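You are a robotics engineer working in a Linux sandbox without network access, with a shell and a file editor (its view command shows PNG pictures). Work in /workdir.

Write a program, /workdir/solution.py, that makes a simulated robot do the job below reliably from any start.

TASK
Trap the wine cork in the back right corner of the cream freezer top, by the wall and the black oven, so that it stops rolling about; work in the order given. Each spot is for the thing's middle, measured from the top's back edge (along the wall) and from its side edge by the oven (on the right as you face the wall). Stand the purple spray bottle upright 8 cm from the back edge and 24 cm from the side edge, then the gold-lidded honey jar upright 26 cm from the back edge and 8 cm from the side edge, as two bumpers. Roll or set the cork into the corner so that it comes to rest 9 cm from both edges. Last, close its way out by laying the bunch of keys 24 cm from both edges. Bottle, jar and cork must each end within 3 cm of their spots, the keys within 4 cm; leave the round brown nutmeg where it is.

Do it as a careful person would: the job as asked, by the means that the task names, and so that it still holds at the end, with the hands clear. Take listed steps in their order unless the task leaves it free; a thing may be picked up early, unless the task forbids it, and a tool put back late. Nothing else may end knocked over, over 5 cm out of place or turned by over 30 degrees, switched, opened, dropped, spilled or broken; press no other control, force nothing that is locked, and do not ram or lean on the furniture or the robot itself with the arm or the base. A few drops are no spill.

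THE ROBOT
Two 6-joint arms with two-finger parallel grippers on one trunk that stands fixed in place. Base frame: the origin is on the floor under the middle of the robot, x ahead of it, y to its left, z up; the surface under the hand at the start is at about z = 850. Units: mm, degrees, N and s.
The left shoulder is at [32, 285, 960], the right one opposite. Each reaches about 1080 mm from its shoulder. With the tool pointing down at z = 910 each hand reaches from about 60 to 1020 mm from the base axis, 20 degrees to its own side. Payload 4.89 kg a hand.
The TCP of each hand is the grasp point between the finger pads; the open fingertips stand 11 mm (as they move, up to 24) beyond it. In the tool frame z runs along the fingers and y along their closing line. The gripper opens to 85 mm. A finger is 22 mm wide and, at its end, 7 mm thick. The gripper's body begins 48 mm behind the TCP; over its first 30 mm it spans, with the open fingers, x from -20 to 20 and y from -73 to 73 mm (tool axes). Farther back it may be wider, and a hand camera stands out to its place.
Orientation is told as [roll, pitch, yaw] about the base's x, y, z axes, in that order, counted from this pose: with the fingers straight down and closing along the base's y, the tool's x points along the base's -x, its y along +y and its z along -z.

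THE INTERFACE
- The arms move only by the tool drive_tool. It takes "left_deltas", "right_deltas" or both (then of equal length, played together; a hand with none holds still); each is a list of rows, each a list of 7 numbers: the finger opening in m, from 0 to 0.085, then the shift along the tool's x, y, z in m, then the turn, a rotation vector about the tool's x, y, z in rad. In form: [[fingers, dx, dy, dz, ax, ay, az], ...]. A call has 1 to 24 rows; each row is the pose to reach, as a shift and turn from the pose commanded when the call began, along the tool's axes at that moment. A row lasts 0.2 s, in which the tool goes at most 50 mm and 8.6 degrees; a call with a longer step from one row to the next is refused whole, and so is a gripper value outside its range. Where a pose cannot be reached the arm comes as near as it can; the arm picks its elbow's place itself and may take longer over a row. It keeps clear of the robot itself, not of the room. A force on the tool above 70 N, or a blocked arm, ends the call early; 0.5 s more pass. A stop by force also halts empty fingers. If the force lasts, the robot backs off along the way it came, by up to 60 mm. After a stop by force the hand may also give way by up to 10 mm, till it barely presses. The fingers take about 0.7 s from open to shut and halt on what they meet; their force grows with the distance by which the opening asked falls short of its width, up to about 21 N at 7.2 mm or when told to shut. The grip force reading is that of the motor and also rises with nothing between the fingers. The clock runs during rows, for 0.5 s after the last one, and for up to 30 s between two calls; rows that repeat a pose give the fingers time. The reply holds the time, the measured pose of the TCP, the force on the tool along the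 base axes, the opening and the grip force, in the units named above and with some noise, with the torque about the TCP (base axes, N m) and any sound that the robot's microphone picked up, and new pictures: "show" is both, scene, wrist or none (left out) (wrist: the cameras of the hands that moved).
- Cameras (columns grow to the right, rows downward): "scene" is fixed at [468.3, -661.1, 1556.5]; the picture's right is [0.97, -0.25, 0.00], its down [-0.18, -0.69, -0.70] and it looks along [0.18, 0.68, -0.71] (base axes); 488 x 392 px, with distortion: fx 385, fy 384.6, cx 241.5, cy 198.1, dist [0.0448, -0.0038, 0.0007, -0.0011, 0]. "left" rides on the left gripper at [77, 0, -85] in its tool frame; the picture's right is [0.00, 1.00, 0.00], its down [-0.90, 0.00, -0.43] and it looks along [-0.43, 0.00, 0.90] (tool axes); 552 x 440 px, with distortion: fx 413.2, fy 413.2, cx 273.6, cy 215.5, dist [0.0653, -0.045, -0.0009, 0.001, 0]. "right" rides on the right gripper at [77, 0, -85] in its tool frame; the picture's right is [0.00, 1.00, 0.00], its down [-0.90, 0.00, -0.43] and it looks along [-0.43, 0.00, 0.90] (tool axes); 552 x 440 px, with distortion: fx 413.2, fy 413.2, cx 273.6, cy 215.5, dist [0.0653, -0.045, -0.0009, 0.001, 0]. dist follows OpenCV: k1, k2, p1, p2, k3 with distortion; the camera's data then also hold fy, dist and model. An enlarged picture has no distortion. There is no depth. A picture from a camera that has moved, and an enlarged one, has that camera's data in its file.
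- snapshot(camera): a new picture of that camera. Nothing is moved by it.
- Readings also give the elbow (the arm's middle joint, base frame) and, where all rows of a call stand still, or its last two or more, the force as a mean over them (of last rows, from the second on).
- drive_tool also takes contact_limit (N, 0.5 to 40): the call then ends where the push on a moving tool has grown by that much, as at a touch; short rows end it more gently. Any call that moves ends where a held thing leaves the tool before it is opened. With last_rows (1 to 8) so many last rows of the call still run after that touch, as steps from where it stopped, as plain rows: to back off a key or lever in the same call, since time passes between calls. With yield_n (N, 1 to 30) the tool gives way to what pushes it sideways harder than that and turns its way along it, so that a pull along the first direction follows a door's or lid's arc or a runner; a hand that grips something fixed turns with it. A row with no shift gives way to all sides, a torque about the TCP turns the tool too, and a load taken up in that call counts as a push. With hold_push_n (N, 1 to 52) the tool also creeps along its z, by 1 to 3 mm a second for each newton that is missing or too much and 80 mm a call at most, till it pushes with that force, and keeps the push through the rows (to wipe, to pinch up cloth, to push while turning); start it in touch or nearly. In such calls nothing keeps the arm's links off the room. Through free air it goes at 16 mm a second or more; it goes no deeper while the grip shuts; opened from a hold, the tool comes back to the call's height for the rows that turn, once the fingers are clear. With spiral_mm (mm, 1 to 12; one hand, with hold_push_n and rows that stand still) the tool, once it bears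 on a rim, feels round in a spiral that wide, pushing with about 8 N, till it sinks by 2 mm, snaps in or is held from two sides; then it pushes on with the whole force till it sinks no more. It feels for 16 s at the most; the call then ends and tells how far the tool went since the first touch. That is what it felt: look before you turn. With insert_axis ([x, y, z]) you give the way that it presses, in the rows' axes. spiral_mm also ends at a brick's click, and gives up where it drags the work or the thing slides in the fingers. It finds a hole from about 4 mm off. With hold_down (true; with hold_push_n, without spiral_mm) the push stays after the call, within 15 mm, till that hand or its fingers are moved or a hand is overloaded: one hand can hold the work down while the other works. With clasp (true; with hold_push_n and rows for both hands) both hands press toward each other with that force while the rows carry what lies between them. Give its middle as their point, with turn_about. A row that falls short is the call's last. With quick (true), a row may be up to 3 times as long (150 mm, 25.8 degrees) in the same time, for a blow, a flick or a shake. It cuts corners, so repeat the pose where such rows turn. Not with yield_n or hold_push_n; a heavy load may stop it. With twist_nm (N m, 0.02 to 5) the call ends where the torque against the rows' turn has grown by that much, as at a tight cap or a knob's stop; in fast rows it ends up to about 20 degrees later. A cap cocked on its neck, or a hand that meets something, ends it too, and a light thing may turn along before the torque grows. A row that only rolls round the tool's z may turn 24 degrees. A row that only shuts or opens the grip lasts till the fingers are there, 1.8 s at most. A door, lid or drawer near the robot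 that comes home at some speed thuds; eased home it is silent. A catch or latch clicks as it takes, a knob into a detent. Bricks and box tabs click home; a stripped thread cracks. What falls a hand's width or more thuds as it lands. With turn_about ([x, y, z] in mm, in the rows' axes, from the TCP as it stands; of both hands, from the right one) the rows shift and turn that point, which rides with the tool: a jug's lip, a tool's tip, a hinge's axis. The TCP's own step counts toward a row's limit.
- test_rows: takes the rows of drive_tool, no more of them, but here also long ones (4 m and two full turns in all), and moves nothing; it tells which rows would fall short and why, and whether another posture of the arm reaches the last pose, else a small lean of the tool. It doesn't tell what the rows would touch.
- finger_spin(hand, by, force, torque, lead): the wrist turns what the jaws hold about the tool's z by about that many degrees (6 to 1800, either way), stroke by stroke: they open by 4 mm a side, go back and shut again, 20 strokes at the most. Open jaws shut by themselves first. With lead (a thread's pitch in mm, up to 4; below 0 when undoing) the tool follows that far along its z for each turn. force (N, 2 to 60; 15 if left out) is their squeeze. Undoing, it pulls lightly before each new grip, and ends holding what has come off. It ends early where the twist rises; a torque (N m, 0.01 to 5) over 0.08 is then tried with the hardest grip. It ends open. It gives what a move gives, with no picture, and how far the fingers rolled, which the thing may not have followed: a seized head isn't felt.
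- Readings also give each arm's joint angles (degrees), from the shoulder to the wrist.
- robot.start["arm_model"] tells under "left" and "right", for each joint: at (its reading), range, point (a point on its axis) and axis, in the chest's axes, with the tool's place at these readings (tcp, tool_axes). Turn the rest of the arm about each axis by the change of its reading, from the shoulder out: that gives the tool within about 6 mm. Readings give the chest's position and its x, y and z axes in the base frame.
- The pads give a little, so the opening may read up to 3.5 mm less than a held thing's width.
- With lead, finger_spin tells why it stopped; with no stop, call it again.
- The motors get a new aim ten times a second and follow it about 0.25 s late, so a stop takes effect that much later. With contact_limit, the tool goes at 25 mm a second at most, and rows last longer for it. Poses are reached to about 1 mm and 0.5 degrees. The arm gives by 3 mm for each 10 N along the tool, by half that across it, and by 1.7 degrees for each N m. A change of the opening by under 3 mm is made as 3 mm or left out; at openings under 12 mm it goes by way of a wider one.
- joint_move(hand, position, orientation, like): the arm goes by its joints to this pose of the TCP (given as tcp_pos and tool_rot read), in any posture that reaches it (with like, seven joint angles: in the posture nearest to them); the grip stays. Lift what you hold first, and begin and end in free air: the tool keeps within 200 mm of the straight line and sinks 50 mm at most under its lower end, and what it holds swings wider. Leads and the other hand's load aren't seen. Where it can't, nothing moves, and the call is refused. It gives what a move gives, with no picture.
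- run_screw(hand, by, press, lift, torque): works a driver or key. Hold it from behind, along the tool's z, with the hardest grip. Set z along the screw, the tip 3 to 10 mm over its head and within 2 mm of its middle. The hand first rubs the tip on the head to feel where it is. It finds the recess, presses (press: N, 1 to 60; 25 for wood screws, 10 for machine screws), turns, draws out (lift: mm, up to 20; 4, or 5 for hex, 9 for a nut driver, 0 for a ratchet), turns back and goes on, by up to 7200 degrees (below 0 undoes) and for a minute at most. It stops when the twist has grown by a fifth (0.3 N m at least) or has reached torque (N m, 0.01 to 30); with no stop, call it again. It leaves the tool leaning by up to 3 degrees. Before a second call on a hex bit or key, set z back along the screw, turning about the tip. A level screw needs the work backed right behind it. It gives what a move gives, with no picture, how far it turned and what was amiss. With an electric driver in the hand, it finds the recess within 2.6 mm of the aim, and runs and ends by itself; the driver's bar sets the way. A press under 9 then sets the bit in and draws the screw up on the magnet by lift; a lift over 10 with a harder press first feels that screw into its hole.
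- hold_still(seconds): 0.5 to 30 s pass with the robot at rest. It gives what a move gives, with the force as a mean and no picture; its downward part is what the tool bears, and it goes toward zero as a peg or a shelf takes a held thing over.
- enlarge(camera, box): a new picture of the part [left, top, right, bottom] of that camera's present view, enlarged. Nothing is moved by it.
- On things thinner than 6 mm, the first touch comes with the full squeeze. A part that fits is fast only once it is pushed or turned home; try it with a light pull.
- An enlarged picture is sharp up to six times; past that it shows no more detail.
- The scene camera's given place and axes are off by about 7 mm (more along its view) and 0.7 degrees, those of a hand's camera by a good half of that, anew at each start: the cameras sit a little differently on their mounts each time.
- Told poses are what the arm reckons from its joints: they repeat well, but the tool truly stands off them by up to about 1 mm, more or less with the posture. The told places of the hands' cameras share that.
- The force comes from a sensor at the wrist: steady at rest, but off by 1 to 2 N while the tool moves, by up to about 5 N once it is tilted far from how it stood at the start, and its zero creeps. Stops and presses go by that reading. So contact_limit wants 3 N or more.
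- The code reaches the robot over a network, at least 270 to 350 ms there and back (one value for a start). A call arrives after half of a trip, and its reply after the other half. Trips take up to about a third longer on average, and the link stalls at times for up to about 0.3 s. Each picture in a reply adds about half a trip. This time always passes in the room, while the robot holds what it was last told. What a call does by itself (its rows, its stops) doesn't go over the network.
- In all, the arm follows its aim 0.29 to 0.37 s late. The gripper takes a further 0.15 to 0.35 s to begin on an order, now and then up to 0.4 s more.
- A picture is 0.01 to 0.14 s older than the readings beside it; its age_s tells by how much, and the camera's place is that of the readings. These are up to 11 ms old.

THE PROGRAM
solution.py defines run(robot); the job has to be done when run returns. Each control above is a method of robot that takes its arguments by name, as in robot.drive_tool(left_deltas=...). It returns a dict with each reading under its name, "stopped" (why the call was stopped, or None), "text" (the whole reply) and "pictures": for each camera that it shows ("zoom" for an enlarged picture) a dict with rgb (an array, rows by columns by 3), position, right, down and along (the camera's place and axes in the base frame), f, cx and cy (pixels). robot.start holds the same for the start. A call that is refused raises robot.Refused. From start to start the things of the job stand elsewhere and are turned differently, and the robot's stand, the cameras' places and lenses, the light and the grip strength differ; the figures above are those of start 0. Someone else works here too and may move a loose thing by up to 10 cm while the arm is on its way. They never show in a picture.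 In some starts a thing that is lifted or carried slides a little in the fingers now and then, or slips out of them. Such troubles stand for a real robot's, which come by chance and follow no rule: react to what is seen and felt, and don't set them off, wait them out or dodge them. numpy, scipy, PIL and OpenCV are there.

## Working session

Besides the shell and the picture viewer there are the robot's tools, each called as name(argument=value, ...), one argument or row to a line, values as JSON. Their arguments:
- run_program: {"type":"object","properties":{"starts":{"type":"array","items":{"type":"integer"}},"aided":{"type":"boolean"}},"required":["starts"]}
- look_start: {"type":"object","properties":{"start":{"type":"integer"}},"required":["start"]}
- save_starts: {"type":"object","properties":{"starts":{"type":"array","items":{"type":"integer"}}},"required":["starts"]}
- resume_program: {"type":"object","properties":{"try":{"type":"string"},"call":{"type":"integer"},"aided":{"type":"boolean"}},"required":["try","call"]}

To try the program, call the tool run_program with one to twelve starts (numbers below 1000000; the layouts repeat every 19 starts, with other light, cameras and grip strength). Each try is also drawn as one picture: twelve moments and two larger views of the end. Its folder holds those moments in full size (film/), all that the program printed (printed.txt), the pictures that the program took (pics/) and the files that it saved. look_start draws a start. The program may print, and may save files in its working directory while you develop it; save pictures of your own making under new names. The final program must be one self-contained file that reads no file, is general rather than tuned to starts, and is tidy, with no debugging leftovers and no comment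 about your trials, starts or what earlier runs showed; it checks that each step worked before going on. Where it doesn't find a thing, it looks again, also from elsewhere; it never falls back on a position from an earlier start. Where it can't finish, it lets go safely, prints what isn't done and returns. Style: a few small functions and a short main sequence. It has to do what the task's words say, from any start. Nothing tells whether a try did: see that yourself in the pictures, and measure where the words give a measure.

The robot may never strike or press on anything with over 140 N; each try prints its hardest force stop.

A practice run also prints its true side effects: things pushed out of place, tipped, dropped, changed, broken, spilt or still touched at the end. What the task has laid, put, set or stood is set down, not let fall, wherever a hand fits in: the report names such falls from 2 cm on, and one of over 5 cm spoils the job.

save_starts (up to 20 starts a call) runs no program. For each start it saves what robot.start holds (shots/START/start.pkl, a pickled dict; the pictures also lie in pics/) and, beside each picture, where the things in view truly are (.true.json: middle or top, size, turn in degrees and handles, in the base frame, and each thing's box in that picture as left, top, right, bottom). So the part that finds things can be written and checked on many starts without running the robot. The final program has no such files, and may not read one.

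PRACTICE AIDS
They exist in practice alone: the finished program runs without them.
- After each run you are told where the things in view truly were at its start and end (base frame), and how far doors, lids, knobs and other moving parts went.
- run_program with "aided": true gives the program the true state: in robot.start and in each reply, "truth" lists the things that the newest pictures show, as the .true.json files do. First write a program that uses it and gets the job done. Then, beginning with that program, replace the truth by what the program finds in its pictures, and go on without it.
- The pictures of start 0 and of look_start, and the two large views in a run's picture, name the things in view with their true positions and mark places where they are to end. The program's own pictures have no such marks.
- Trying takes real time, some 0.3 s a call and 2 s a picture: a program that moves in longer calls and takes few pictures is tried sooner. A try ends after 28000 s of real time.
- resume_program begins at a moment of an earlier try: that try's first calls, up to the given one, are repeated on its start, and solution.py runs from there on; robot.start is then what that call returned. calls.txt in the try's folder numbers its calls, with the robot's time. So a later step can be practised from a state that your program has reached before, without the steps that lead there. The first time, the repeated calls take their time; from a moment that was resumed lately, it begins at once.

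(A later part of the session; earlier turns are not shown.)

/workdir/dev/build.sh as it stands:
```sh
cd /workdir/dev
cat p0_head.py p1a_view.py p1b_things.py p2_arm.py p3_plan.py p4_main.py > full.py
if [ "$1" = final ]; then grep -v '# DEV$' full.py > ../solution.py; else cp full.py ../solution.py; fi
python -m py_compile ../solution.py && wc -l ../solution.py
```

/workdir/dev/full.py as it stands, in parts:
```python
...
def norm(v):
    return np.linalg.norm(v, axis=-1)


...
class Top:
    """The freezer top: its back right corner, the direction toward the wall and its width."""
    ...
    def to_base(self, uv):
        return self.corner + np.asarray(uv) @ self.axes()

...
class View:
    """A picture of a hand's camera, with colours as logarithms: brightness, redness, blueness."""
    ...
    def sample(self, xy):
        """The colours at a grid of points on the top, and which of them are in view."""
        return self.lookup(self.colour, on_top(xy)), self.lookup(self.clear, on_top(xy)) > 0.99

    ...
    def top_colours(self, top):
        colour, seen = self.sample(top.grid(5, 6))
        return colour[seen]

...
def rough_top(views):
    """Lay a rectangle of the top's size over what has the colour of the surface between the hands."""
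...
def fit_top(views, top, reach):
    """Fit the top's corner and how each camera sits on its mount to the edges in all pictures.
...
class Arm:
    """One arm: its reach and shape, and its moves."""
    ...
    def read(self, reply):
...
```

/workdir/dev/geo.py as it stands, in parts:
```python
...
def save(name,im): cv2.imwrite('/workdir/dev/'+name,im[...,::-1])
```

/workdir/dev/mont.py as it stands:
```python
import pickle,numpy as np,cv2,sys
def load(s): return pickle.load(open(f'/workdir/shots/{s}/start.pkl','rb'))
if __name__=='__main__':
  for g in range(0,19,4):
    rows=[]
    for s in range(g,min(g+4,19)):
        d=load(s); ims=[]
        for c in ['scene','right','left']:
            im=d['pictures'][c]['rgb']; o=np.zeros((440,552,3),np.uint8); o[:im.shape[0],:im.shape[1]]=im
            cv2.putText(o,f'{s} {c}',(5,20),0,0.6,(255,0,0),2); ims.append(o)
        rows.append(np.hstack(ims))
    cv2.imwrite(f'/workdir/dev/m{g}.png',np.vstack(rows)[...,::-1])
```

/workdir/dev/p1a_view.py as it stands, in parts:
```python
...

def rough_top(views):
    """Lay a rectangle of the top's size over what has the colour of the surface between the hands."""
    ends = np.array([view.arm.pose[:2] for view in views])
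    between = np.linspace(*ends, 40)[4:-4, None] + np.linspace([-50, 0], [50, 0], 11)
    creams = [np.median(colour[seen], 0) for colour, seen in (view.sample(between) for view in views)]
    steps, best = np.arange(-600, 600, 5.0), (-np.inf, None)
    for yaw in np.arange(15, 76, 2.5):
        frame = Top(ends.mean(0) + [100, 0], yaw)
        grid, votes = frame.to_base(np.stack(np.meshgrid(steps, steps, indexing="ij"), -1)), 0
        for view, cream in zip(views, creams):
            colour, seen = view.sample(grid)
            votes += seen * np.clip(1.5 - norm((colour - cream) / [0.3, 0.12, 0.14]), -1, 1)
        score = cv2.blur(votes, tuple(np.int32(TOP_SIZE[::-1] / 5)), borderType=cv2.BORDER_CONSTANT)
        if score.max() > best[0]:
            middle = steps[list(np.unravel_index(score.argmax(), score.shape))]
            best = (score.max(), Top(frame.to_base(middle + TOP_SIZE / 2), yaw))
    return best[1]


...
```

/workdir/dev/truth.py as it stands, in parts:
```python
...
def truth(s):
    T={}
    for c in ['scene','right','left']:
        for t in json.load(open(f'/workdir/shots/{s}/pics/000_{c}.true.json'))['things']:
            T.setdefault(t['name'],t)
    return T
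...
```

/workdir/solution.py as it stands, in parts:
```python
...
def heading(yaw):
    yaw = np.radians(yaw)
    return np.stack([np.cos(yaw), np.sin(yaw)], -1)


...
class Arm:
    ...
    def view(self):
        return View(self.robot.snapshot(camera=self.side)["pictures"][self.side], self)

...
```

run_program(
  starts=[233,234,235,236,237,238,239],
)

```text
start 233: the program ran to its end; ended at 459 s after 161 calls; force stops 0; side effects: none; picture: runs/016_start233/film.png
truly, at the start (base frame, mm): spray bottle middle [973.0, -13.0, 943.0], turned -97.0 degrees; freezer top top [732.0, -39.0, 850.0], turned -135.0 degrees; honey jar middle [585.0, -112.0, 900.0], turned -118.0 degrees; cork middle [643.0, 64.0, 860.0], turned -138.0 degrees; key bunch middle [774.0, 171.0, 856.0], turned -82.0 degrees; seventh door key middle [745.0, 137.0, 851.0], turned to 0.0 degrees (shut -14.0, open 14.0); eighth door key middle [748.0, 131.0, 855.0], turned to 0.0 degrees (shut -14.0, open 14.0); nutmeg middle [786.0, -233.0, 858.0], turned -135.0 degrees; fifth door key middle [778.0, 114.0, 855.0], turned to 0.0 degrees (shut -14.0, open 14.0); sixth door key middle [789.0, 117.0, 858.0], turned to 0.0 degrees (shut -14.0, open 14.0); fourth door key middle [784.0, 115.0, 851.0], turned to 0.0 degrees (shut -14.0, open 14.0); third door key middle [807.0, 157.0, 858.0], turned to -0.0 degrees (shut -14.0, open 14.0); second door key middle [811.0, 142.0, 855.0], turned to -0.0 degrees (shut -14.0, open 14.0); first door key middle [810.0, 152.0, 851.0], turned to 0.0 degrees (shut -14.0, open 14.0)
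truly, at the end (base frame, mm): spray bottle middle [908.0, 89.0, 943.0], turned -125.0 degrees; freezer top top [732.0, -39.0, 850.0], turned -135.0 degrees; honey jar middle [899.0, -153.0, 900.0], turned -114.0 degrees; cork middle [1008.0, -25.0, 861.0], turned -165.0 degrees; key bunch middle [791.0, -12.0, 856.0], turned -75.0 degrees
truly, parts that move: seventh door key turns from -14 (shut) to 14 (open) degrees: 0 at the start, -0.9 to 0 on the way, -0.9 at the end; eighth door key turns from -14 (shut) to 14 (open) degrees: 0 at the start, -0.5 to 0 on the way, -0.5 at the end; fifth door key turns from -14 (shut) to 14 (open) degrees: 0 at the start, -0.7 to 0 on the way, -0.7 at the end; sixth door key turns from -14 (shut) to 14 (open) degrees: 0 at the start, -0.1 to 1.2 on the way, 1 at the end; fourth door key turns from -14 (shut) to 14 (open) degrees: 0 at the start, -1.4 to 0 on the way, -1.4 at the end; third door key turns from -14 (shut) to 14 (open) degrees: -0 at the start, -0.5 to -0 on the way, -0.5 at the end; second door key turns from -14 (shut) to 14 (open) degrees: -0 at the start, -0.1 to 0.2 on the way, 0 at the end; first door key turns from -14 (shut) to 14 (open) degrees: 0 at the start, 0 to 13.8 on the way, 13.7 at the end
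Looking again: the right arm stopped: stopped in row 9 (right hand): the held thing left the tool; the commanded pose is now the measured one.

start 234: the program ran to its end; ended at 438 s after 157 calls; force stops 0; side effects: none; picture: runs/016_start234/film.png
truly, at the start (base frame, mm): spray bottle middle [810.0, -214.0, 943.0], turned -56.0 degrees; freezer top top [661.0, -39.0, 850.0], turned -135.0 degrees; honey jar middle [482.0, 20.0, 900.0], turned -55.0 degrees; cork middle [693.0, -105.0, 860.0], turned -164.0 degrees; key bunch middle [647.0, 272.0, 856.0], turned -67.0 degrees; nutmeg middle [621.0, -326.0, 858.0], turned -135.0 degrees; spray trigger middle [794.0, -190.0, 991.0], turned to -0.0 degrees (shut 0.0, open 20.0); eighth door key middle [632.0, 227.0, 855.0], turned to 0.0 degrees (shut -14.0, open 14.0); seventh door key middle [628.0, 232.0, 851.0], turned to 0.0 degrees (shut -14.0, open 14.0); fifth door key middle [665.0, 218.0, 855.0], turned to 0.0 degrees (shut -14.0, open 14.0); sixth door key middle [675.0, 223.0, 858.0], turned to 0.0 degrees (shut -14.0, open 14.0); third door key middle [682.0, 267.0, 858.0], turned to -0.0 degrees (shut -14.0, open 14.0); fourth door key middle [671.0, 220.0, 851.0], turned to 0.0 degrees (shut -14.0, open 14.0); second door key middle [690.0, 253.0, 855.0], turned to -0.0 degrees (shut -14.0, open 14.0); first door key middle [687.0, 262.0, 851.0], turned to 0.0 degrees (shut -14.0, open 14.0)
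truly, at the end (base frame, mm): spray bottle middle [834.0, 85.0, 943.0], turned 5.0 degrees; freezer top top [661.0, -39.0, 850.0], turned -135.0 degrees; honey jar middle [828.0, -153.0, 900.0], turned -54.0 degrees; cork middle [936.0, -26.0, 860.0], turned -155.0 degrees; key bunch middle [718.0, -16.0, 856.0], turned -65.0 degrees; nutmeg middle [621.0, -326.0, 858.0], turned -135.0 degrees
truly, parts that move: spray trigger turns from 0 (shut) to 20 (open) degrees: -0 at the start, -0 to -0 on the way, -0 at the end; eighth door key turns from -14 (shut) to 14 (open) degrees: 0 at the start, -0.1 to 0 on the way, -0.1 at the end; seventh door key turns from -14 (shut) to 14 (open) degrees: 0 at the start, -0.3 to 0 on the way, -0.3 at the end; fifth door key turns from -14 (shut) to 14 (open) degrees: 0 at the start, -0.1 to 0 on the way, -0.1 at the end; sixth door key turns from -14 (shut) to 14 (open) degrees: 0 at the start, -0.1 to 0 on the way, -0.1 at the end; third door key turns from -14 (shut) to 14 (open) degrees: -0 at the start, -0 to -0 on the way, -0 at the end; fourth door key turns from -14 (shut) to 14 (open) degrees: 0 at the start, -0.5 to 0 on the way, -0.5 at the end; second door key turns from -14 (shut) to 14 (open) degrees: -0 at the start, -0.1 to -0 on the way, -0.1 at the end
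Looking again: the right arm stopped: stopped in row 7 (right hand): the force on the tool changed by as much as was asked; the commanded pose now lies on the row's line, as far along as the tool got.
Looking again: the jar is no longer where it was.
Looking again: the right arm stopped: stopped in row 20 (right hand): the held thing left the tool; the commanded pose is now the measured one.

start 235: the program ran to its end; ended at 346 s after 116 calls; force stops 0; side effects: none; picture: runs/016_start235/film.png
truly, at the start (base frame, mm): spray bottle middle [989.0, -10.0, 943.0], turned 9.0 degrees; freezer top top [661.0, -39.0, 850.0], turned -135.0 degrees; honey jar middle [407.0, -54.0, 900.0], turned -16.0 degrees; cork middle [653.0, -138.0, 860.0], turned -53.0 degrees; key bunch middle [585.0, 175.0, 856.0], turned -107.0 degrees; eighth door key middle [544.0, 149.0, 855.0], turned to 0.0 degrees (shut -14.0, open 14.0); seventh door key middle [544.0, 156.0, 851.0], turned to 0.0 degrees (shut -14.0, open 14.0); third door key middle [609.0, 148.0, 858.0], turned to -0.0 degrees (shut -14.0, open 14.0); fifth door key middle [564.0, 121.0, 855.0], turned to 0.0 degrees (shut -14.0, open 14.0); sixth door key middle [575.0, 119.0, 858.0], turned to 0.0 degrees (shut -14.0, open 14.0); fourth door key middle [570.0, 119.0, 851.0], turned to 0.0 degrees (shut -14.0, open 14.0); second door key middle [606.0, 133.0, 855.0], turned to -0.0 degrees (shut -14.0, open 14.0); first door key middle [609.0, 141.0, 851.0], turned to 0.0 degrees (shut -14.0, open 14.0); nutmeg middle [633.0, -315.0, 858.0], turned -135.0 degrees
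truly, at the end (base frame, mm): spray bottle middle [836.0, 88.0, 943.0], turned 5.0 degrees; freezer top top [661.0, -39.0, 850.0], turned -135.0 degrees; honey jar middle [825.0, -155.0, 900.0], turned -16.0 degrees; cork middle [939.0, -28.0, 860.0], turned 15.0 degrees; key bunch middle [730.0, -13.0, 856.0], turned -105.0 degrees; nutmeg middle [633.0, -315.0, 858.0], turned -135.0 degrees
truly, parts that move: eighth door key turns from -14 (shut) to 14 (open) degrees: 0 at the start, 0 to 0 on the way, 0 at the end; seventh door key turns from -14 (shut) to 14 (open) degrees: 0 at the start, -0.1 to 0 on the way, -0.1 at the end; third door key turns from -14 (shut) to 14 (open) degrees: -0 at the start, -0 to -0 on the way, 0 at the end; fifth door key turns from -14 (shut) to 14 (open) degrees: 0 at the start, 0 to 0 on the way, 0 at the end; sixth door key turns from -14 (shut) to 14 (open) degrees: 0 at the start, 0 to 0 on the way, 0 at the end; fourth door key turns from -14 (shut) to 14 (open) degrees: 0 at the start, -0.2 to 0.1 on the way, 0.1 at the end; second door key turns from -14 (shut) to 14 (open) degrees: -0 at the start, -0 to -0 on the way, 0 at the end; first door key turns from -14 (shut) to 14 (open) degrees: 0 at the start, -0.1 to 0.5 on the way, 0.5 at the end

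start 236: the program ran to its end; ended at 395 s after 141 calls; force stops 0; side effects: none; picture: runs/016_start236/film.png
truly, at the start (base frame, mm): spray bottle middle [847.0, -57.0, 943.0], turned 113.0 degrees; freezer top top [661.0, -39.0, 850.0], turned -135.0 degrees; honey jar middle [617.0, -127.0, 900.0], turned 1.0 degrees; cork middle [537.0, -39.0, 860.0], turned -42.0 degrees; key bunch middle [507.0, 122.0, 856.0], turned -94.0 degrees; nutmeg middle [643.0, -305.0, 858.0], turned -135.0 degrees; third door key middle [537.0, 102.0, 858.0], turned to -0.0 degrees (shut -14.0, open 14.0); first door key middle [539.0, 95.0, 851.0], turned to 0.0 degrees (shut -14.0, open 14.0); seventh door key middle [472.0, 94.0, 851.0], turned to 0.0 degrees (shut -14.0, open 14.0); eighth door key middle [474.0, 88.0, 855.0], turned to 0.0 degrees (shut -14.0, open 14.0); second door key middle [537.0, 86.0, 855.0], turned to -0.0 degrees (shut -14.0, open 14.0); sixth door key middle [511.0, 65.0, 858.0], turned to 0.0 degrees (shut -14.0, open 14.0); fifth door key middle [499.0, 65.0, 855.0], turned to 0.0 degrees (shut -14.0, open 14.0); fourth door key middle [506.0, 64.0, 851.0], turned to 0.0 degrees (shut -14.0, open 14.0); spray trigger middle [858.0, -84.0, 991.0], turned to -0.0 degrees (shut 0.0, open 20.0)
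truly, at the end (base frame, mm): spray bottle middle [845.0, 85.0, 943.0], turned 165.0 degrees; freezer top top [661.0, -39.0, 850.0], turned -135.0 degrees; honey jar middle [829.0, -156.0, 900.0], turned 0.0 degrees; cork middle [944.0, -27.0, 860.0], turned -145.0 degrees; key bunch middle [732.0, -14.0, 856.0], turned -95.0 degrees; nutmeg middle [643.0, -305.0, 858.0], turned -135.0 degrees
truly, parts that move: third door key turns from -14 (shut) to 14 (open) degrees: -0 at the start, -0 to -0 on the way, 0 at the end; first door key turns from -14 (shut) to 14 (open) degrees: 0 at the start, 0 to 0 on the way, 0 at the end; seventh door key turns from -14 (shut) to 14 (open) degrees: 0 at the start, 0 to 0 on the way, -0 at the end; eighth door key turns from -14 (shut) to 14 (open) degrees: 0 at the start, -0.1 to 0 on the way, -0.1 at the end; second door key turns from -14 (shut) to 14 (open) degrees: -0 at the start, -0 to -0 on the way, -0 at the end; sixth door key turns from -14 (shut) to 14 (open) degrees: 0 at the start, 0 to 0 on the way, -0 at the end; fifth door key turns from -14 (shut) to 14 (open) degrees: 0 at the start, 0 to 0 on the way, -0 at the end; fourth door key turns from -14 (shut) to 14 (open) degrees: 0 at the start, -0.7 to 0 on the way, -0.7 at the end
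Looking again: the bottle did not come off the top.
Looking again: the left arm stopped: stopped in row 4 (left hand): the force on the tool changed by as much as was asked; the commanded pose now lies on the row's line, as far along as the tool got.

start 237: the program ran to its end; ended at 346 s after 120 calls; force stops 0; side effects: none; picture: runs/016_start237/film.png
truly, at the start (base frame, mm): spray bottle middle [796.0, -97.0, 943.0], turned -49.0 degrees; freezer top top [661.0, -109.0, 850.0], turned -135.0 degrees; honey jar middle [392.0, -114.0, 900.0], turned -67.0 degrees; cork middle [596.0, -182.0, 860.0], turned -135.0 degrees; key bunch middle [642.0, 128.0, 856.0], turned -94.0 degrees; eighth door key middle [608.0, 94.0, 855.0], turned to 0.0 degrees (shut -14.0, open 14.0); seventh door key middle [606.0, 100.0, 851.0], turned to 0.0 degrees (shut -14.0, open 14.0); fifth door key middle [633.0, 71.0, 855.0], turned to 0.0 degrees (shut -14.0, open 14.0); sixth door key middle [645.0, 71.0, 858.0], turned to 0.0 degrees (shut -14.0, open 14.0); third door key middle [671.0, 107.0, 858.0], turned to -0.0 degrees (shut -14.0, open 14.0); fourth door key middle [640.0, 70.0, 851.0], turned to 0.0 degrees (shut -14.0, open 14.0); second door key middle [671.0, 91.0, 855.0], turned to -0.0 degrees (shut -14.0, open 14.0); first door key middle [673.0, 101.0, 851.0], turned to 0.0 degrees (shut -14.0, open 14.0); spray trigger middle [777.0, -75.0, 991.0], turned to -0.0 degrees (shut 0.0, open 20.0); nutmeg middle [616.0, -403.0, 858.0], turned -135.0 degrees
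truly, at the end (base frame, mm): spray bottle middle [833.0, 16.0, 943.0], turned -15.0 degrees; freezer top top [661.0, -109.0, 850.0], turned -135.0 degrees; honey jar middle [825.0, -227.0, 900.0], turned -66.0 degrees; cork middle [937.0, -98.0, 860.0], turned -155.0 degrees; key bunch middle [725.0, -85.0, 856.0], turned -95.0 degrees; nutmeg middle [616.0, -403.0, 858.0], turned -135.0 degrees
truly, parts that move: eighth door key turns from -14 (shut) to 14 (open) degrees: 0 at the start, -0.1 to 0 on the way, -0.1 at the end; seventh door key turns from -14 (shut) to 14 (open) degrees: 0 at the start, -0.5 to 0 on the way, -0.5 at the end; fifth door key turns from -14 (shut) to 14 (open) degrees: 0 at the start, -0.1 to 0 on the way, -0.1 at the end; sixth door key turns from -14 (shut) to 14 (open) degrees: 0 at the start, -0.1 to 0 on the way, -0.1 at the end; third door key turns from -14 (shut) to 14 (open) degrees: -0 at the start, -0 to -0 on the way, 0 at the end; fourth door key turns from -14 (shut) to 14 (open) degrees: 0 at the start, -0.8 to 0 on the way, -0.8 at the end; second door key turns from -14 (shut) to 14 (open) degrees: -0 at the start, -0.1 to -0 on the way, -0.1 at the end; first door key turns from -14 (shut) to 14 (open) degrees: 0 at the start, 0 to 0 on the way, 0 at the end
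Looking again: the jar is no longer where it was.

start 238: the program ran to its end; ended at 7 s after 2 calls; force stops 0; side effects: none; picture: runs/016_start238/film.png
truly, at the start (base frame, mm): spray bottle middle [843.0, -184.0, 943.0], turned -119.0 degrees; freezer top top [732.0, -39.0, 850.0], turned -135.0 degrees; honey jar middle [557.0, 81.0, 900.0], turned 31.0 degrees; cork middle [660.0, -249.0, 860.0], turned -42.0 degrees; key bunch middle [623.0, 191.0, 856.0], turned -90.0 degrees; third door key middle [654.0, 173.0, 858.0], turned to -0.0 degrees (shut -14.0, open 14.0); first door key middle [656.0, 167.0, 851.0], turned to 0.0 degrees (shut -14.0, open 14.0); second door key middle [655.0, 158.0, 855.0], turned to -0.0 degrees (shut -14.0, open 14.0); eighth door key middle [592.0, 155.0, 855.0], turned to 0.0 degrees (shut -14.0, open 14.0); seventh door key middle [590.0, 162.0, 851.0], turned to 0.0 degrees (shut -14.0, open 14.0); sixth door key middle [630.0, 135.0, 858.0], turned to 0.0 degrees (shut -14.0, open 14.0); fifth door key middle [619.0, 134.0, 855.0], turned to 0.0 degrees (shut -14.0, open 14.0); fourth door key middle [626.0, 134.0, 851.0], turned to 0.0 degrees (shut -14.0, open 14.0); nutmeg middle [724.0, -294.0, 858.0], turned -135.0 degrees; spray trigger middle [857.0, -158.0, 991.0], turned to -0.0 degrees (shut 0.0, open 20.0)
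truly, at the end (base frame, mm): spray bottle middle [843.0, -184.0, 943.0], turned -119.0 degrees; freezer top top [732.0, -39.0, 850.0], turned -135.0 degrees; honey jar middle [557.0, 81.0, 900.0], turned 31.0 degrees; cork middle [660.0, -249.0, 860.0], turned -42.0 degrees; key bunch middle [623.0, 191.0, 856.0], turned -90.0 degrees; seventh door key middle [590.0, 162.0, 851.0], turned to 0.0 degrees (shut -14.0, open 14.0); eighth door key middle [592.0, 155.0, 855.0], turned to 0.0 degrees (shut -14.0, open 14.0)
truly, parts that move: third door key turns from -14 (shut) to 14 (open) degrees: -0 at the start, -0 to -0 on the way, -0 at the end; first door key turns from -14 (shut) to 14 (open) degrees: 0 at the start, 0 to 0 on the way, 0 at the end; second door key turns from -14 (shut) to 14 (open) degrees: -0 at the start, -0 to -0 on the way, -0 at the end; eighth door key turns from -14 (shut) to 14 (open) degrees: 0 at the start, 0 to 0 on the way, 0 at the end; seventh door key turns from -14 (shut) to 14 (open) degrees: 0 at the start, 0 to 0 on the way, 0 at the end; sixth door key turns from -14 (shut) to 14 (open) degrees: 0 at the start, 0 to 0 on the way, 0 at the end; fifth door key turns from -14 (shut) to 14 (open) degrees: 0 at the start, 0 to 0 on the way, 0 at the end; fourth door key turns from -14 (shut) to 14 (open) degrees: 0 at the start, 0 to 0 on the way, 0 at the end
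Stopped: no free way for the left arm. Not known to be in place: bottle, jar, cork, keys.

start 239: the program ran to its end; ended at 369 s after 122 calls; force stops 0; side effects: none; picture: runs/016_start239/film.png
truly, at the start (base frame, mm): spray bottle middle [857.0, -74.0, 943.0], turned 75.0 degrees; freezer top top [732.0, -39.0, 850.0], turned -135.0 degrees; honey jar middle [482.0, 52.0, 900.0], turned 74.0 degrees; cork middle [750.0, 60.0, 860.0], turned 178.0 degrees; key bunch middle [684.0, 195.0, 856.0], turned -72.0 degrees; seventh door key middle [662.0, 157.0, 851.0], turned to 0.0 degrees (shut -14.0, open 14.0); eighth door key middle [666.0, 151.0, 855.0], turned to 0.0 degrees (shut -14.0, open 14.0); third door key middle [719.0, 187.0, 858.0], turned to -0.0 degrees (shut -14.0, open 14.0); spray trigger middle [850.0, -102.0, 991.0], turned to -0.0 degrees (shut 0.0, open 20.0); first door key middle [723.0, 182.0, 851.0], turned to 0.0 degrees (shut -14.0, open 14.0); second door key middle [725.0, 173.0, 855.0], turned to -0.0 degrees (shut -14.0, open 14.0); sixth door key middle [708.0, 144.0, 858.0], turned to 0.0 degrees (shut -14.0, open 14.0); fifth door key middle [698.0, 139.0, 855.0], turned to 0.0 degrees (shut -14.0, open 14.0); fourth door key middle [704.0, 141.0, 851.0], turned to 0.0 degrees (shut -14.0, open 14.0); nutmeg middle [799.0, -220.0, 858.0], turned -135.0 degrees
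truly, at the end (base frame, mm): spray bottle middle [911.0, 85.0, 943.0], turned 55.0 degrees; freezer top top [732.0, -39.0, 850.0], turned -135.0 degrees; honey jar middle [898.0, -155.0, 900.0], turned 76.0 degrees; key bunch middle [792.0, -13.0, 856.0], turned -65.0 degrees
truly, parts that move: seventh door key turns from -14 (shut) to 14 (open) degrees: 0 at the start, 0 to 0.1 on the way, 0 at the end; eighth door key turns from -14 (shut) to 14 (open) degrees: 0 at the start, 0 to 0 on the way, -0 at the end; third door key turns from -14 (shut) to 14 (open) degrees: -0 at the start, -0 to -0 on the way, 0 at the end; spray trigger turns from 0 (shut) to 20 (open) degrees: -0 at the start, -0 to -0 on the way, -0 at the end; first door key turns from -14 (shut) to 14 (open) degrees: 0 at the start, -0.1 to 0 on the way, -0.1 at the end; second door key turns from -14 (shut) to 14 (open) degrees: -0 at the start, -0 to -0 on the way, -0 at the end; sixth door key turns from -14 (shut) to 14 (open) degrees: 0 at the start, 0 to 0 on the way, -0 at the end; fifth door key turns from -14 (shut) to 14 (open) degrees: 0 at the start, 0 to 0 on the way, -0 at the end
```

save_starts(
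  starts=[238,300,301,302,303,304,305,306,307,308,309,310,311,312,313,314,315,316,317,318],
)

```text
shots/238: start.pkl, pics/000_scene.true.json, pics/000_right.true.json, pics/000_left.true.json
shots/300: start.pkl, pics/000_scene.true.json, pics/000_right.true.json, pics/000_left.true.json
shots/301: start.pkl, pics/000_scene.true.json, pics/000_right.true.json, pics/000_left.true.json
shots/302: start.pkl, pics/000_scene.true.json, pics/000_right.true.json, pics/000_left.true.json
shots/303: start.pkl, pics/000_scene.true.json, pics/000_right.true.json, pics/000_left.true.json
shots/304: start.pkl, pics/000_scene.true.json, pics/000_right.true.json, pics/000_left.true.json
shots/305: start.pkl, pics/000_scene.true.json, pics/000_right.true.json, pics/000_left.true.json
shots/306: start.pkl, pics/000_scene.true.json, pics/000_right.true.json, pics/000_left.true.json
shots/307: start.pkl, pics/000_scene.true.json, pics/000_right.true.json, pics/000_left.true.json
shots/308: start.pkl, pics/000_scene.true.json, pics/000_right.true.json, pics/000_left.true.json
shots/309: start.pkl, pics/000_scene.true.json, pics/000_right.true.json, pics/000_left.true.json
shots/310: start.pkl, pics/000_scene.true.json, pics/000_right.true.json, pics/000_left.true.json
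shots/311: start.pkl, pics/000_scene.true.json, pics/000_right.true.json, pics/000_left.true.json
shots/312: start.pkl, pics/000_scene.true.json, pics/000_right.true.json, pics/000_left.true.json
shots/313: start.pkl, pics/000_scene.true.json, pics/000_right.true.json, pics/000_left.true.json
shots/314: start.pkl, pics/000_scene.true.json, pics/000_right.true.json, pics/000_left.true.json
shots/315: start.pkl, pics/000_scene.true.json, pics/000_right.true.json, pics/000_left.true.json
shots/316: start.pkl, pics/000_scene.true.json, pics/000_right.true.json, pics/000_left.true.json
shots/317: start.pkl, pics/000_scene.true.json, pics/000_right.true.json, pics/000_left.true.json
shots/318: start.pkl, pics/000_scene.true.json, pics/000_right.true.json, pics/000_left.true.json
```

```bash
cd /workdir/dev; cat truth.py; ls ../shots | tr '\n' ' '; python3 - <<'EOF'
from PIL import Image
fs=['000_left','000_right','000_scene']
im=Image.new('RGB',(1600,440))
for i,f in enumerate(fs): im.paste(Image.open(f'/workdir/runs/016_start238/pics/{f}.png'),(552*i,0))
im.save('sheet.png')
EOF
```

```text
import json,numpy as np
from mont import load
def truth(s):
    T={}
    for c in ['scene','right','left']:
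        for t in json.load(open(f'/workdir/shots/{s}/pics/000_{c}.true.json'))['things']:
            T.setdefault(t['name'],t)
    return T
if __name__=='__main__':
  for s in range(19):
    T=truth(s); d=load(s)
    print('---',s,'L',d['left_tcp_pos'],'R',d['right_tcp_pos'],'cam',d['pictures']['scene']['position'], d['pictures']['scene']['f'],d['pictures']['left']['f'])
    for n,t in T.items():
        if 'door key' in n: continue
        print('   ',n,t.get('centre',t.get('top')),t.get('size'),t.get('yaw'),t.get('tilt'),t.get('foot_top_z'))
    print('    nkeys',sum('door key' in n for n in T))
0 1 10 100 101 102 103 104 105 106 107 108 109 11 110 111 112 113 114 115 116 117 118 119 12 120 121 122 123 124 125 126 127 128 129 13 130 131 132 133 134 135 136 137 138 139 14 15 16 17 18 2 238 3 300 301 302 303 304 305 306 307 308 309 310 311 312 313 314 315 316 317 318 4 5 6 7 8 9 
```

View /workdir/dev/sheet.png

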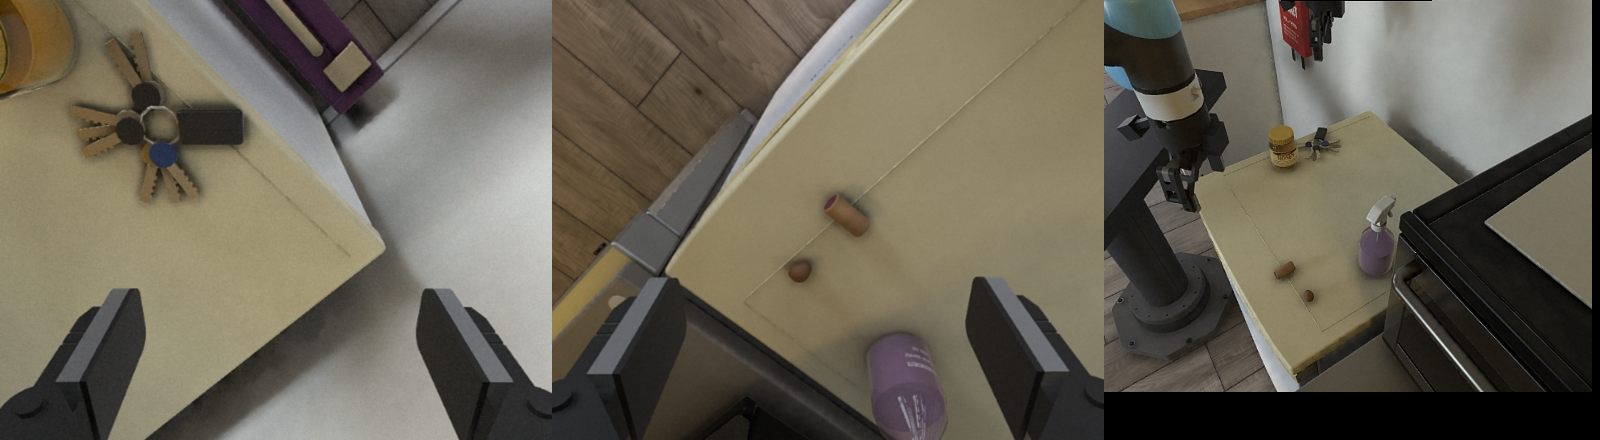

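```bash
cd /workdir/dev; sh build.sh >/dev/null; cp final_v2.py ../solution.py; cat > trough.py <<'EOF'
import sys,os,types
from truth import *
from multiprocessing import Pool
exec(open('full.py').read())
log=lambda *a:None
def one(s):
    T=truth(s); robot=types.SimpleNamespace(start=load(s))
    true=Top(Top(np.array(T['freezer top']['top'][:2])+[406.3,18],45.).to_base([-11,4]),45.)
    arms=[Arm(robot,'left'),Arm(robot,'right')]
    views=[View(robot.start['pictures'][a.side],a) for a in arms]
    ends=np.array([v.arm.pose[:2] for v in views])
    between=np.linspace(*ends,40)[4:-4,None]+np.linspace([-50,0],[50,0],11)
    cs=[(np.median(c[m],0),m.sum()) for c,m in (v.sample(between) for v in views)]
    real=[np.median(v.top_colours(true),0) for v in views]
    r=rough_top(views); t,sup=fit_top(views,r,22)
    return s,r.corner-true.corner,r.yaw-45,t.corner-true.corner,t.yaw-45,[norm((c-q)/[0.3,0.12,0.14]) for (c,_),q in zip(cs,real)],[n for _,n in cs],ends,real
if __name__=='__main__':
    S=sorted(map(int,os.listdir('/workdir/shots')))
    R=Pool(8).map(one,S)
    for s,rc,ry,tc,ty,ce,n,ends,real in sorted(R,key=lambda r:-norm(r[3]))[:10]: print(s,'rough',np.round(rc),ry,'fit',np.round(tc),round(ty,1),'cream err',np.round(ce,1),n,np.round(ends).tolist())
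    print(len(R),'min seen',min(min(r[6]) for r in R),'cream err top',sorted([(round(max(r[5]),1),r[0]) for r in R])[::-1][:8])
    A=np.array([r[8] for r in R]); print('true cream range',A.min((0,1)),A.max((0,1)),'L-R diff',np.abs(A[:,0]-A[:,1]).max(0))
    E=np.array([r[7] for r in R]); print('hands',E.min(0),E.max(0))
EOF
time python3 trough.py
```

```text
multiprocessing.pool.RemoteTraceback: 
"""
Traceback (most recent call last):
  File "/workdir/dev/trough.py", line 8, in one
    true=Top(Top(np.array(T['freezer top']['top'][:2])+[406.3,18],45.).to_base([-11,4]),45.)
                          ~^^^^^^^^^^^^^^^
KeyError: 'freezer top'
"""

The above exception was the direct cause of the following exception:

Traceback (most recent call last):
  File "/workdir/dev/trough.py", line 19, in <module>
    R=Pool(8).map(one,S)
KeyError: 'freezer top'

real	0m22.558s
user	0m42.373s
sys	0m0.911s
```

```bash
cd /workdir/dev; sed -i "s/T=truth(s); robot/T=truth(s % 19); robot/" trough.py; time python3 trough.py
```

```text
238 rough [-210.  162.] 30.0 fit [-220.  152.] 31.4 cream err [1.4 0.2] [np.int64(125), np.int64(154)] [[628.0, 260.0], [568.0, -272.0]]
100 rough [-11.   2.] 0.0 fit [-0. 16.] 1.1 cream err [0.1 0.1] [np.int64(224), np.int64(235)] [[533.0, 173.0], [533.0, -174.0]]
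127 rough [ 2. 10.] 0.0 fit [-3. 14.] 0.3 cream err [0.4 0.1] [np.int64(129), np.int64(112)] [[554.0, 240.0], [666.0, -309.0]]
14 rough [-6. -0.] 0.0 fit [-1. 14.] 0.3 cream err [0.2 0.2] [np.int64(161), np.int64(183)] [[539.0, 153.0], [538.0, -298.0]]
315 rough [-15.   8.] 0.0 fit [-13.   5.] 0.1 cream err [0.4 0.3] [np.int64(221), np.int64(169)] [[488.0, 276.0], [534.0, -172.0]]
115 rough [-6. -6.] 0.0 fit [-10.  -9.] -0.5 cream err [0.2 0.1] [np.int64(161), np.int64(133)] [[537.0, 162.0], [666.0, -319.0]]
2 rough [-7. -9.] 0.0 fit [ -7. -10.] -0.2 cream err [0.3 0.5] [np.int64(222), np.int64(248)] [[536.0, 160.0], [504.0, -246.0]]
104 rough [-8.  2.] 0.0 fit [-11.   3.] 0.4 cream err [0.2 0.1] [np.int64(192), np.int64(145)] [[528.0, 186.0], [522.0, -305.0]]
4 rough [-4.  2.] 0.0 fit [-7. -8.] -1.3 cream err [0.3 0.2] [np.int64(238), np.int64(216)] [[528.0, 187.0], [537.0, -159.0]]
110 rough [-3.  3.] 0.0 fit [-4. 10.] 0.7 cream err [0.2 0.1] [np.int64(131), np.int64(195)] [[605.0, 292.0], [512.0, -226.0]]
79 min seen 105 cream err top [(np.float64(1.4), 238), (np.float64(1.2), 125), (np.float64(1.0), 124), (np.float64(0.9), 136), (np.float64(0.8), 103), (np.float64(0.7), 314), (np.float64(0.7), 122), (np.float64(0.7), 116)]
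true cream range [ 4.5557957  -0.58623695 -0.31346714] [5.4097824  0.15041472 0.1241109 ] L-R diff [0.3628044  0.57669145 0.3124593 ]
hands [[ 465.6   87.6]
 [ 476.5 -370.8]] [[ 669.9  336.4]
 [ 666.4 -159.3]]
real	0m22.073s
user	0m42.433s
sys	0m0.946s
```

```bash
cd /workdir/dev; python3 - <<'EOF'
def sub(f, a, b):
    s = open(f).read()
    assert s.count(a) == 1, (f, a, s.count(a))
    open(f, 'w').write(s.replace(a, b))
sub('p1a_view.py', '''def rough_top(views):
    """Lay a rectangle of the top's size over what has the colour of the surface between the hands."""
    ends = np.array([view.arm.pose[:2] for view in views])
    between = np.linspace(*ends, 40)[4:-4, None] + np.linspace([-50, 0], [50, 0], 11)
    creams = [np.median(colour[seen], 0) for colour, seen in (view.sample(between) for view in views)]
    steps, best = np.arange(-600, 600, 5.0), (-np.inf, None)
    for yaw in np.arange(15, 76, 2.5):
        frame = Top(ends.mean(0) + [100, 0], yaw)
''', '''def unlikeness(colours, colour):
    """Below 1 for what may well be the same surface in one picture."""
    return norm((colours - colour) / [0.3, 0.12, 0.14])


def commonest(colours):
    """The colour that most of these are like."""
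    alike = unlikeness(colours[:, None], colours) < 1
    return np.median(colours[alike[alike.sum(1).argmax()]], 0)


def rough_top(views):
    """Lay a rectangle of the top's size over what has the commonest colour in front of the robot."""
    ahead = np.mean([view.arm.pose[:2] for view in views], 0) + [100, 0]
    disc = ahead + 260 * np.sqrt(np.linspace(0, 1, 25))[:, None, None] * heading(range(0, 360, 6))
    creams = [commonest(colour[seen]) for colour, seen in (view.sample(disc) for view in views)]
    steps, best = np.arange(-600, 600, 5.0), (-np.inf, None)
    for yaw in np.arange(15, 76, 2.5):
        frame = Top(ahead, yaw)
''')
sub('p1a_view.py', "np.clip(1.5 - norm((colour - cream) / [0.3, 0.12, 0.14]), -1, 1)", "np.clip(1.5 - unlikeness(colour, cream), -1, 1)")
sub('trough.py', '''    between=np.linspace(*ends,40)[4:-4,None]+np.linspace([-50,0],[50,0],11)
    cs=[(np.median(c[m],0),m.sum())''', '''    between=ends.mean(0)+[100,0]+260*np.sqrt(np.linspace(0,1,25))[:,None,None]*heading(range(0,360,6))
    cs=[(commonest(c[m]),int(m.sum()))''')
sub('trough.py', "    E=np.array", "    print('odd cream',[(r[0],np.round(r[8],2).tolist()) for r in R if np.min(np.array(r[8])[:,1])<-0.1])\n    E=np.array")
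EOF
sh build.sh >/dev/null; cp final_v2.py ../solution.py; python3 trough.py
```

```text
100 rough [-11.   2.] 0.0 fit [-0. 16.] 1.1 cream err [0.  0.1] [709, 728] [[533.0, 173.0], [533.0, -174.0]]
127 rough [-1. 13.] 0.0 fit [-3. 14.] 0.3 cream err [0.1 0.3] [352, 330] [[554.0, 240.0], [666.0, -309.0]]
14 rough [-6. -0.] 0.0 fit [-1. 14.] 0.3 cream err [0.1 0.2] [553, 602] [[539.0, 153.0], [538.0, -298.0]]
315 rough [-15.   8.] 0.0 fit [-13.   5.] 0.1 cream err [0. 0.] [745, 567] [[488.0, 276.0], [534.0, -172.0]]
115 rough [-6. -6.] 0.0 fit [-10.  -9.] -0.5 cream err [0.1 0.1] [462, 416] [[537.0, 162.0], [666.0, -319.0]]
2 rough [-7. -9.] 0.0 fit [ -7. -10.] -0.2 cream err [0.1 0.1] [744, 809] [[536.0, 160.0], [504.0, -246.0]]
104 rough [-8.  2.] 0.0 fit [-11.   3.] 0.4 cream err [0.  0.1] [665, 446] [[528.0, 186.0], [522.0, -305.0]]
137 rough [-5. 14.] 0.0 fit [-0. 11.] 0.5 cream err [0.1 0. ] [595, 310] [[507.0, 240.0], [657.0, -315.0]]
314 rough [-12.   5.] 0.0 fit [-10.   1.] -0.1 cream err [0.  0.1] [664, 687] [[526.0, 192.0], [524.0, -200.0]]
4 rough [-4.  2.] 0.0 fit [-7. -8.] -1.3 cream err [0. 0.] [734, 680] [[528.0, 187.0], [537.0, -159.0]]
79 min seen 310 cream err top [(np.float64(0.7), 126), (np.float64(0.5), 108), (np.float64(0.5), 13), (np.float64(0.4), 318), (np.float64(0.4), 133), (np.float64(0.4), 129), (np.float64(0.3), 317), (np.float64(0.3), 127)]
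true cream range [ 4.5557957  -0.58623695 -0.31346714] [5.4097824  0.15041472 0.1241109 ] L-R diff [0.3628044  0.57669145 0.3124593 ]
odd cream [(2, [[4.909999847412109, -0.009999999776482582, -0.1899999976158142], [4.869999885559082, -0.5899999737739563, 0.11999999731779099]]), (138, [[5.170000076293945, -0.33000001311302185, -0.03999999910593033], [4.980000019073486, 0.05999999865889549, -0.27000001072883606]])]
hands [[ 465.6   87.6]
 [ 476.5 -370.8]] [[ 669.9  336.4]
 [ 666.4 -159.3]]
```

save_starts(
  starts=[319,320,321,322,323,324,325,326,327,328,329,330,331,332,333,334,335,336,337,338],
)

```text
shots/319: start.pkl, pics/000_scene.true.json, pics/000_right.true.json, pics/000_left.true.json
shots/320: start.pkl, pics/000_scene.true.json, pics/000_right.true.json, pics/000_left.true.json
shots/321: start.pkl, pics/000_scene.true.json, pics/000_right.true.json, pics/000_left.true.json
shots/322: start.pkl, pics/000_scene.true.json, pics/000_right.true.json, pics/000_left.true.json
shots/323: start.pkl, pics/000_scene.true.json, pics/000_right.true.json, pics/000_left.true.json
shots/324: start.pkl, pics/000_scene.true.json, pics/000_right.true.json, pics/000_left.true.json
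shots/325: start.pkl, pics/000_scene.true.json, pics/000_right.true.json, pics/000_left.true.json
shots/326: start.pkl, pics/000_scene.true.json, pics/000_right.true.json, pics/000_left.true.json
shots/327: start.pkl, pics/000_scene.true.json, pics/000_right.true.json, pics/000_left.true.json
shots/328: start.pkl, pics/000_scene.true.json, pics/000_right.true.json, pics/000_left.true.json
shots/329: start.pkl, pics/000_scene.true.json, pics/000_right.true.json, pics/000_left.true.json
shots/330: start.pkl, pics/000_scene.true.json, pics/000_right.true.json, pics/000_left.true.json
shots/331: start.pkl, pics/000_scene.true.json, pics/000_right.true.json, pics/000_left.true.json
shots/332: start.pkl, pics/000_scene.true.json, pics/000_right.true.json, pics/000_left.true.json
shots/333: start.pkl, pics/000_scene.true.json, pics/000_right.true.json, pics/000_left.true.json
shots/334: start.pkl, pics/000_scene.true.json, pics/000_right.true.json, pics/000_left.true.json
shots/335: start.pkl, pics/000_scene.true.json, pics/000_right.true.json, pics/000_left.true.json
shots/336: start.pkl, pics/000_scene.true.json, pics/000_right.true.json, pics/000_left.true.json
shots/337: start.pkl, pics/000_scene.true.json, pics/000_right.true.json, pics/000_left.true.json
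shots/338: start.pkl, pics/000_scene.true.json, pics/000_right.true.json, pics/000_left.true.json
```

save_starts(
  starts=[339,340,341,342,343,344,345,346,347,348,349,350,351,352,353,354,355,356,357,358],
)

```text
shots/339: start.pkl, pics/000_scene.true.json, pics/000_right.true.json, pics/000_left.true.json
shots/340: start.pkl, pics/000_scene.true.json, pics/000_right.true.json, pics/000_left.true.json
shots/341: start.pkl, pics/000_scene.true.json, pics/000_right.true.json, pics/000_left.true.json
shots/342: start.pkl, pics/000_scene.true.json, pics/000_right.true.json, pics/000_left.true.json
shots/343: start.pkl, pics/000_scene.true.json, pics/000_right.true.json, pics/000_left.true.json
shots/344: start.pkl, pics/000_scene.true.json, pics/000_right.true.json, pics/000_left.true.json
shots/345: start.pkl, pics/000_scene.true.json, pics/000_right.true.json, pics/000_left.true.json
shots/346: start.pkl, pics/000_scene.true.json, pics/000_right.true.json, pics/000_left.true.json
shots/347: start.pkl, pics/000_scene.true.json, pics/000_right.true.json, pics/000_left.true.json
shots/348: start.pkl, pics/000_scene.true.json, pics/000_right.true.json, pics/000_left.true.json
shots/349: start.pkl, pics/000_scene.true.json, pics/000_right.true.json, pics/000_left.true.json
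shots/350: start.pkl, pics/000_scene.true.json, pics/000_right.true.json, pics/000_left.true.json
shots/351: start.pkl, pics/000_scene.true.json, pics/000_right.true.json, pics/000_left.true.json
shots/352: start.pkl, pics/000_scene.true.json, pics/000_right.true.json, pics/000_left.true.json
shots/353: start.pkl, pics/000_scene.true.json, pics/000_right.true.json, pics/000_left.true.json
shots/354: start.pkl, pics/000_scene.true.json, pics/000_right.true.json, pics/000_left.true.json
shots/355: start.pkl, pics/000_scene.true.json, pics/000_right.true.json, pics/000_left.true.json
shots/356: start.pkl, pics/000_scene.true.json, pics/000_right.true.json, pics/000_left.true.json
shots/357: start.pkl, pics/000_scene.true.json, pics/000_right.true.json, pics/000_left.true.json
shots/358: start.pkl, pics/000_scene.true.json, pics/000_right.true.json, pics/000_left.true.json
```

save_starts(
  starts=[359,360,361,362,363,364,365,366,367,368,369,370,371,372,373,374,375,376,377,378],
)

```text
shots/359: start.pkl, pics/000_scene.true.json, pics/000_right.true.json, pics/000_left.true.json
shots/360: start.pkl, pics/000_scene.true.json, pics/000_right.true.json, pics/000_left.true.json
shots/361: start.pkl, pics/000_scene.true.json, pics/000_right.true.json, pics/000_left.true.json
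shots/362: start.pkl, pics/000_scene.true.json, pics/000_right.true.json, pics/000_left.true.json
shots/363: start.pkl, pics/000_scene.true.json, pics/000_right.true.json, pics/000_left.true.json
shots/364: start.pkl, pics/000_scene.true.json, pics/000_right.true.json, pics/000_left.true.json
shots/365: start.pkl, pics/000_scene.true.json, pics/000_right.true.json, pics/000_left.true.json
shots/366: start.pkl, pics/000_scene.true.json, pics/000_right.true.json, pics/000_left.true.json
shots/367: start.pkl, pics/000_scene.true.json, pics/000_right.true.json, pics/000_left.true.json
shots/368: start.pkl, pics/000_scene.true.json, pics/000_right.true.json, pics/000_left.true.json
shots/369: start.pkl, pics/000_scene.true.json, pics/000_right.true.json, pics/000_left.true.json
shots/370: start.pkl, pics/000_scene.true.json, pics/000_right.true.json, pics/000_left.true.json
shots/371: start.pkl, pics/000_scene.true.json, pics/000_right.true.json, pics/000_left.true.json
shots/372: start.pkl, pics/000_scene.true.json, pics/000_right.true.json, pics/000_left.true.json
shots/373: start.pkl, pics/000_scene.true.json, pics/000_right.true.json, pics/000_left.true.json
shots/374: start.pkl, pics/000_scene.true.json, pics/000_right.true.json, pics/000_left.true.json
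shots/375: start.pkl, pics/000_scene.true.json, pics/000_right.true.json, pics/000_left.true.json
shots/376: start.pkl, pics/000_scene.true.json, pics/000_right.true.json, pics/000_left.true.json
shots/377: start.pkl, pics/000_scene.true.json, pics/000_right.true.json, pics/000_left.true.json
shots/378: start.pkl, pics/000_scene.true.json, pics/000_right.true.json, pics/000_left.true.json
```

save_starts(
  starts=[379,380,381,382,383,384,385,386,387,388,389,390,391,392,393,394,395,396,397,398],
)

```text
shots/379: start.pkl, pics/000_scene.true.json, pics/000_right.true.json, pics/000_left.true.json
shots/380: start.pkl, pics/000_scene.true.json, pics/000_right.true.json, pics/000_left.true.json
shots/381: start.pkl, pics/000_scene.true.json, pics/000_right.true.json, pics/000_left.true.json
shots/382: start.pkl, pics/000_scene.true.json, pics/000_right.true.json, pics/000_left.true.json
shots/383: start.pkl, pics/000_scene.true.json, pics/000_right.true.json, pics/000_left.true.json
shots/384: start.pkl, pics/000_scene.true.json, pics/000_right.true.json, pics/000_left.true.json
shots/385: start.pkl, pics/000_scene.true.json, pics/000_right.true.json, pics/000_left.true.json
shots/386: start.pkl, pics/000_scene.true.json, pics/000_right.true.json, pics/000_left.true.json
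shots/387: start.pkl, pics/000_scene.true.json, pics/000_right.true.json, pics/000_left.true.json
shots/388: start.pkl, pics/000_scene.true.json, pics/000_right.true.json, pics/000_left.true.json
shots/389: start.pkl, pics/000_scene.true.json, pics/000_right.true.json, pics/000_left.true.json
shots/390: start.pkl, pics/000_scene.true.json, pics/000_right.true.json, pics/000_left.true.json
shots/391: start.pkl, pics/000_scene.true.json, pics/000_right.true.json, pics/000_left.true.json
shots/392: start.pkl, pics/000_scene.true.json, pics/000_right.true.json, pics/000_left.true.json
shots/393: start.pkl, pics/000_scene.true.json, pics/000_right.true.json, pics/000_left.true.json
shots/394: start.pkl, pics/000_scene.true.json, pics/000_right.true.json, pics/000_left.true.json
shots/395: start.pkl, pics/000_scene.true.json, pics/000_right.true.json, pics/000_left.true.json
shots/396: start.pkl, pics/000_scene.true.json, pics/000_right.true.json, pics/000_left.true.json
shots/397: start.pkl, pics/000_scene.true.json, pics/000_right.true.json, pics/000_left.true.json
shots/398: start.pkl, pics/000_scene.true.json, pics/000_right.true.json, pics/000_left.true.json
```

save_starts(
  starts=[399,400,401,402,403,404,405,406,407,408,409,410,411,412,413,414,415,416,417,418],
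)

```text
shots/399: start.pkl, pics/000_scene.true.json, pics/000_right.true.json, pics/000_left.true.json
shots/400: start.pkl, pics/000_scene.true.json, pics/000_right.true.json, pics/000_left.true.json
shots/401: start.pkl, pics/000_scene.true.json, pics/000_right.true.json, pics/000_left.true.json
shots/402: start.pkl, pics/000_scene.true.json, pics/000_right.true.json, pics/000_left.true.json
shots/403: start.pkl, pics/000_scene.true.json, pics/000_right.true.json, pics/000_left.true.json
shots/404: start.pkl, pics/000_scene.true.json, pics/000_right.true.json, pics/000_left.true.json
shots/405: start.pkl, pics/000_scene.true.json, pics/000_right.true.json, pics/000_left.true.json
shots/406: start.pkl, pics/000_scene.true.json, pics/000_right.true.json, pics/000_left.true.json
shots/407: start.pkl, pics/000_scene.true.json, pics/000_right.true.json, pics/000_left.true.json
shots/408: start.pkl, pics/000_scene.true.json, pics/000_right.true.json, pics/000_left.true.json
shots/409: start.pkl, pics/000_scene.true.json, pics/000_right.true.json, pics/000_left.true.json
shots/410: start.pkl, pics/000_scene.true.json, pics/000_right.true.json, pics/000_left.true.json
shots/411: start.pkl, pics/000_scene.true.json, pics/000_right.true.json, pics/000_left.true.json
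shots/412: start.pkl, pics/000_scene.true.json, pics/000_right.true.json, pics/000_left.true.json
shots/413: start.pkl, pics/000_scene.true.json, pics/000_right.true.json, pics/000_left.true.json
shots/414: start.pkl, pics/000_scene.true.json, pics/000_right.true.json, pics/000_left.true.json
shots/415: start.pkl, pics/000_scene.true.json, pics/000_right.true.json, pics/000_left.true.json
shots/416: start.pkl, pics/000_scene.true.json, pics/000_right.true.json, pics/000_left.true.json
shots/417: start.pkl, pics/000_scene.true.json, pics/000_right.true.json, pics/000_left.true.json
shots/418: start.pkl, pics/000_scene.true.json, pics/000_right.true.json, pics/000_left.true.json
```

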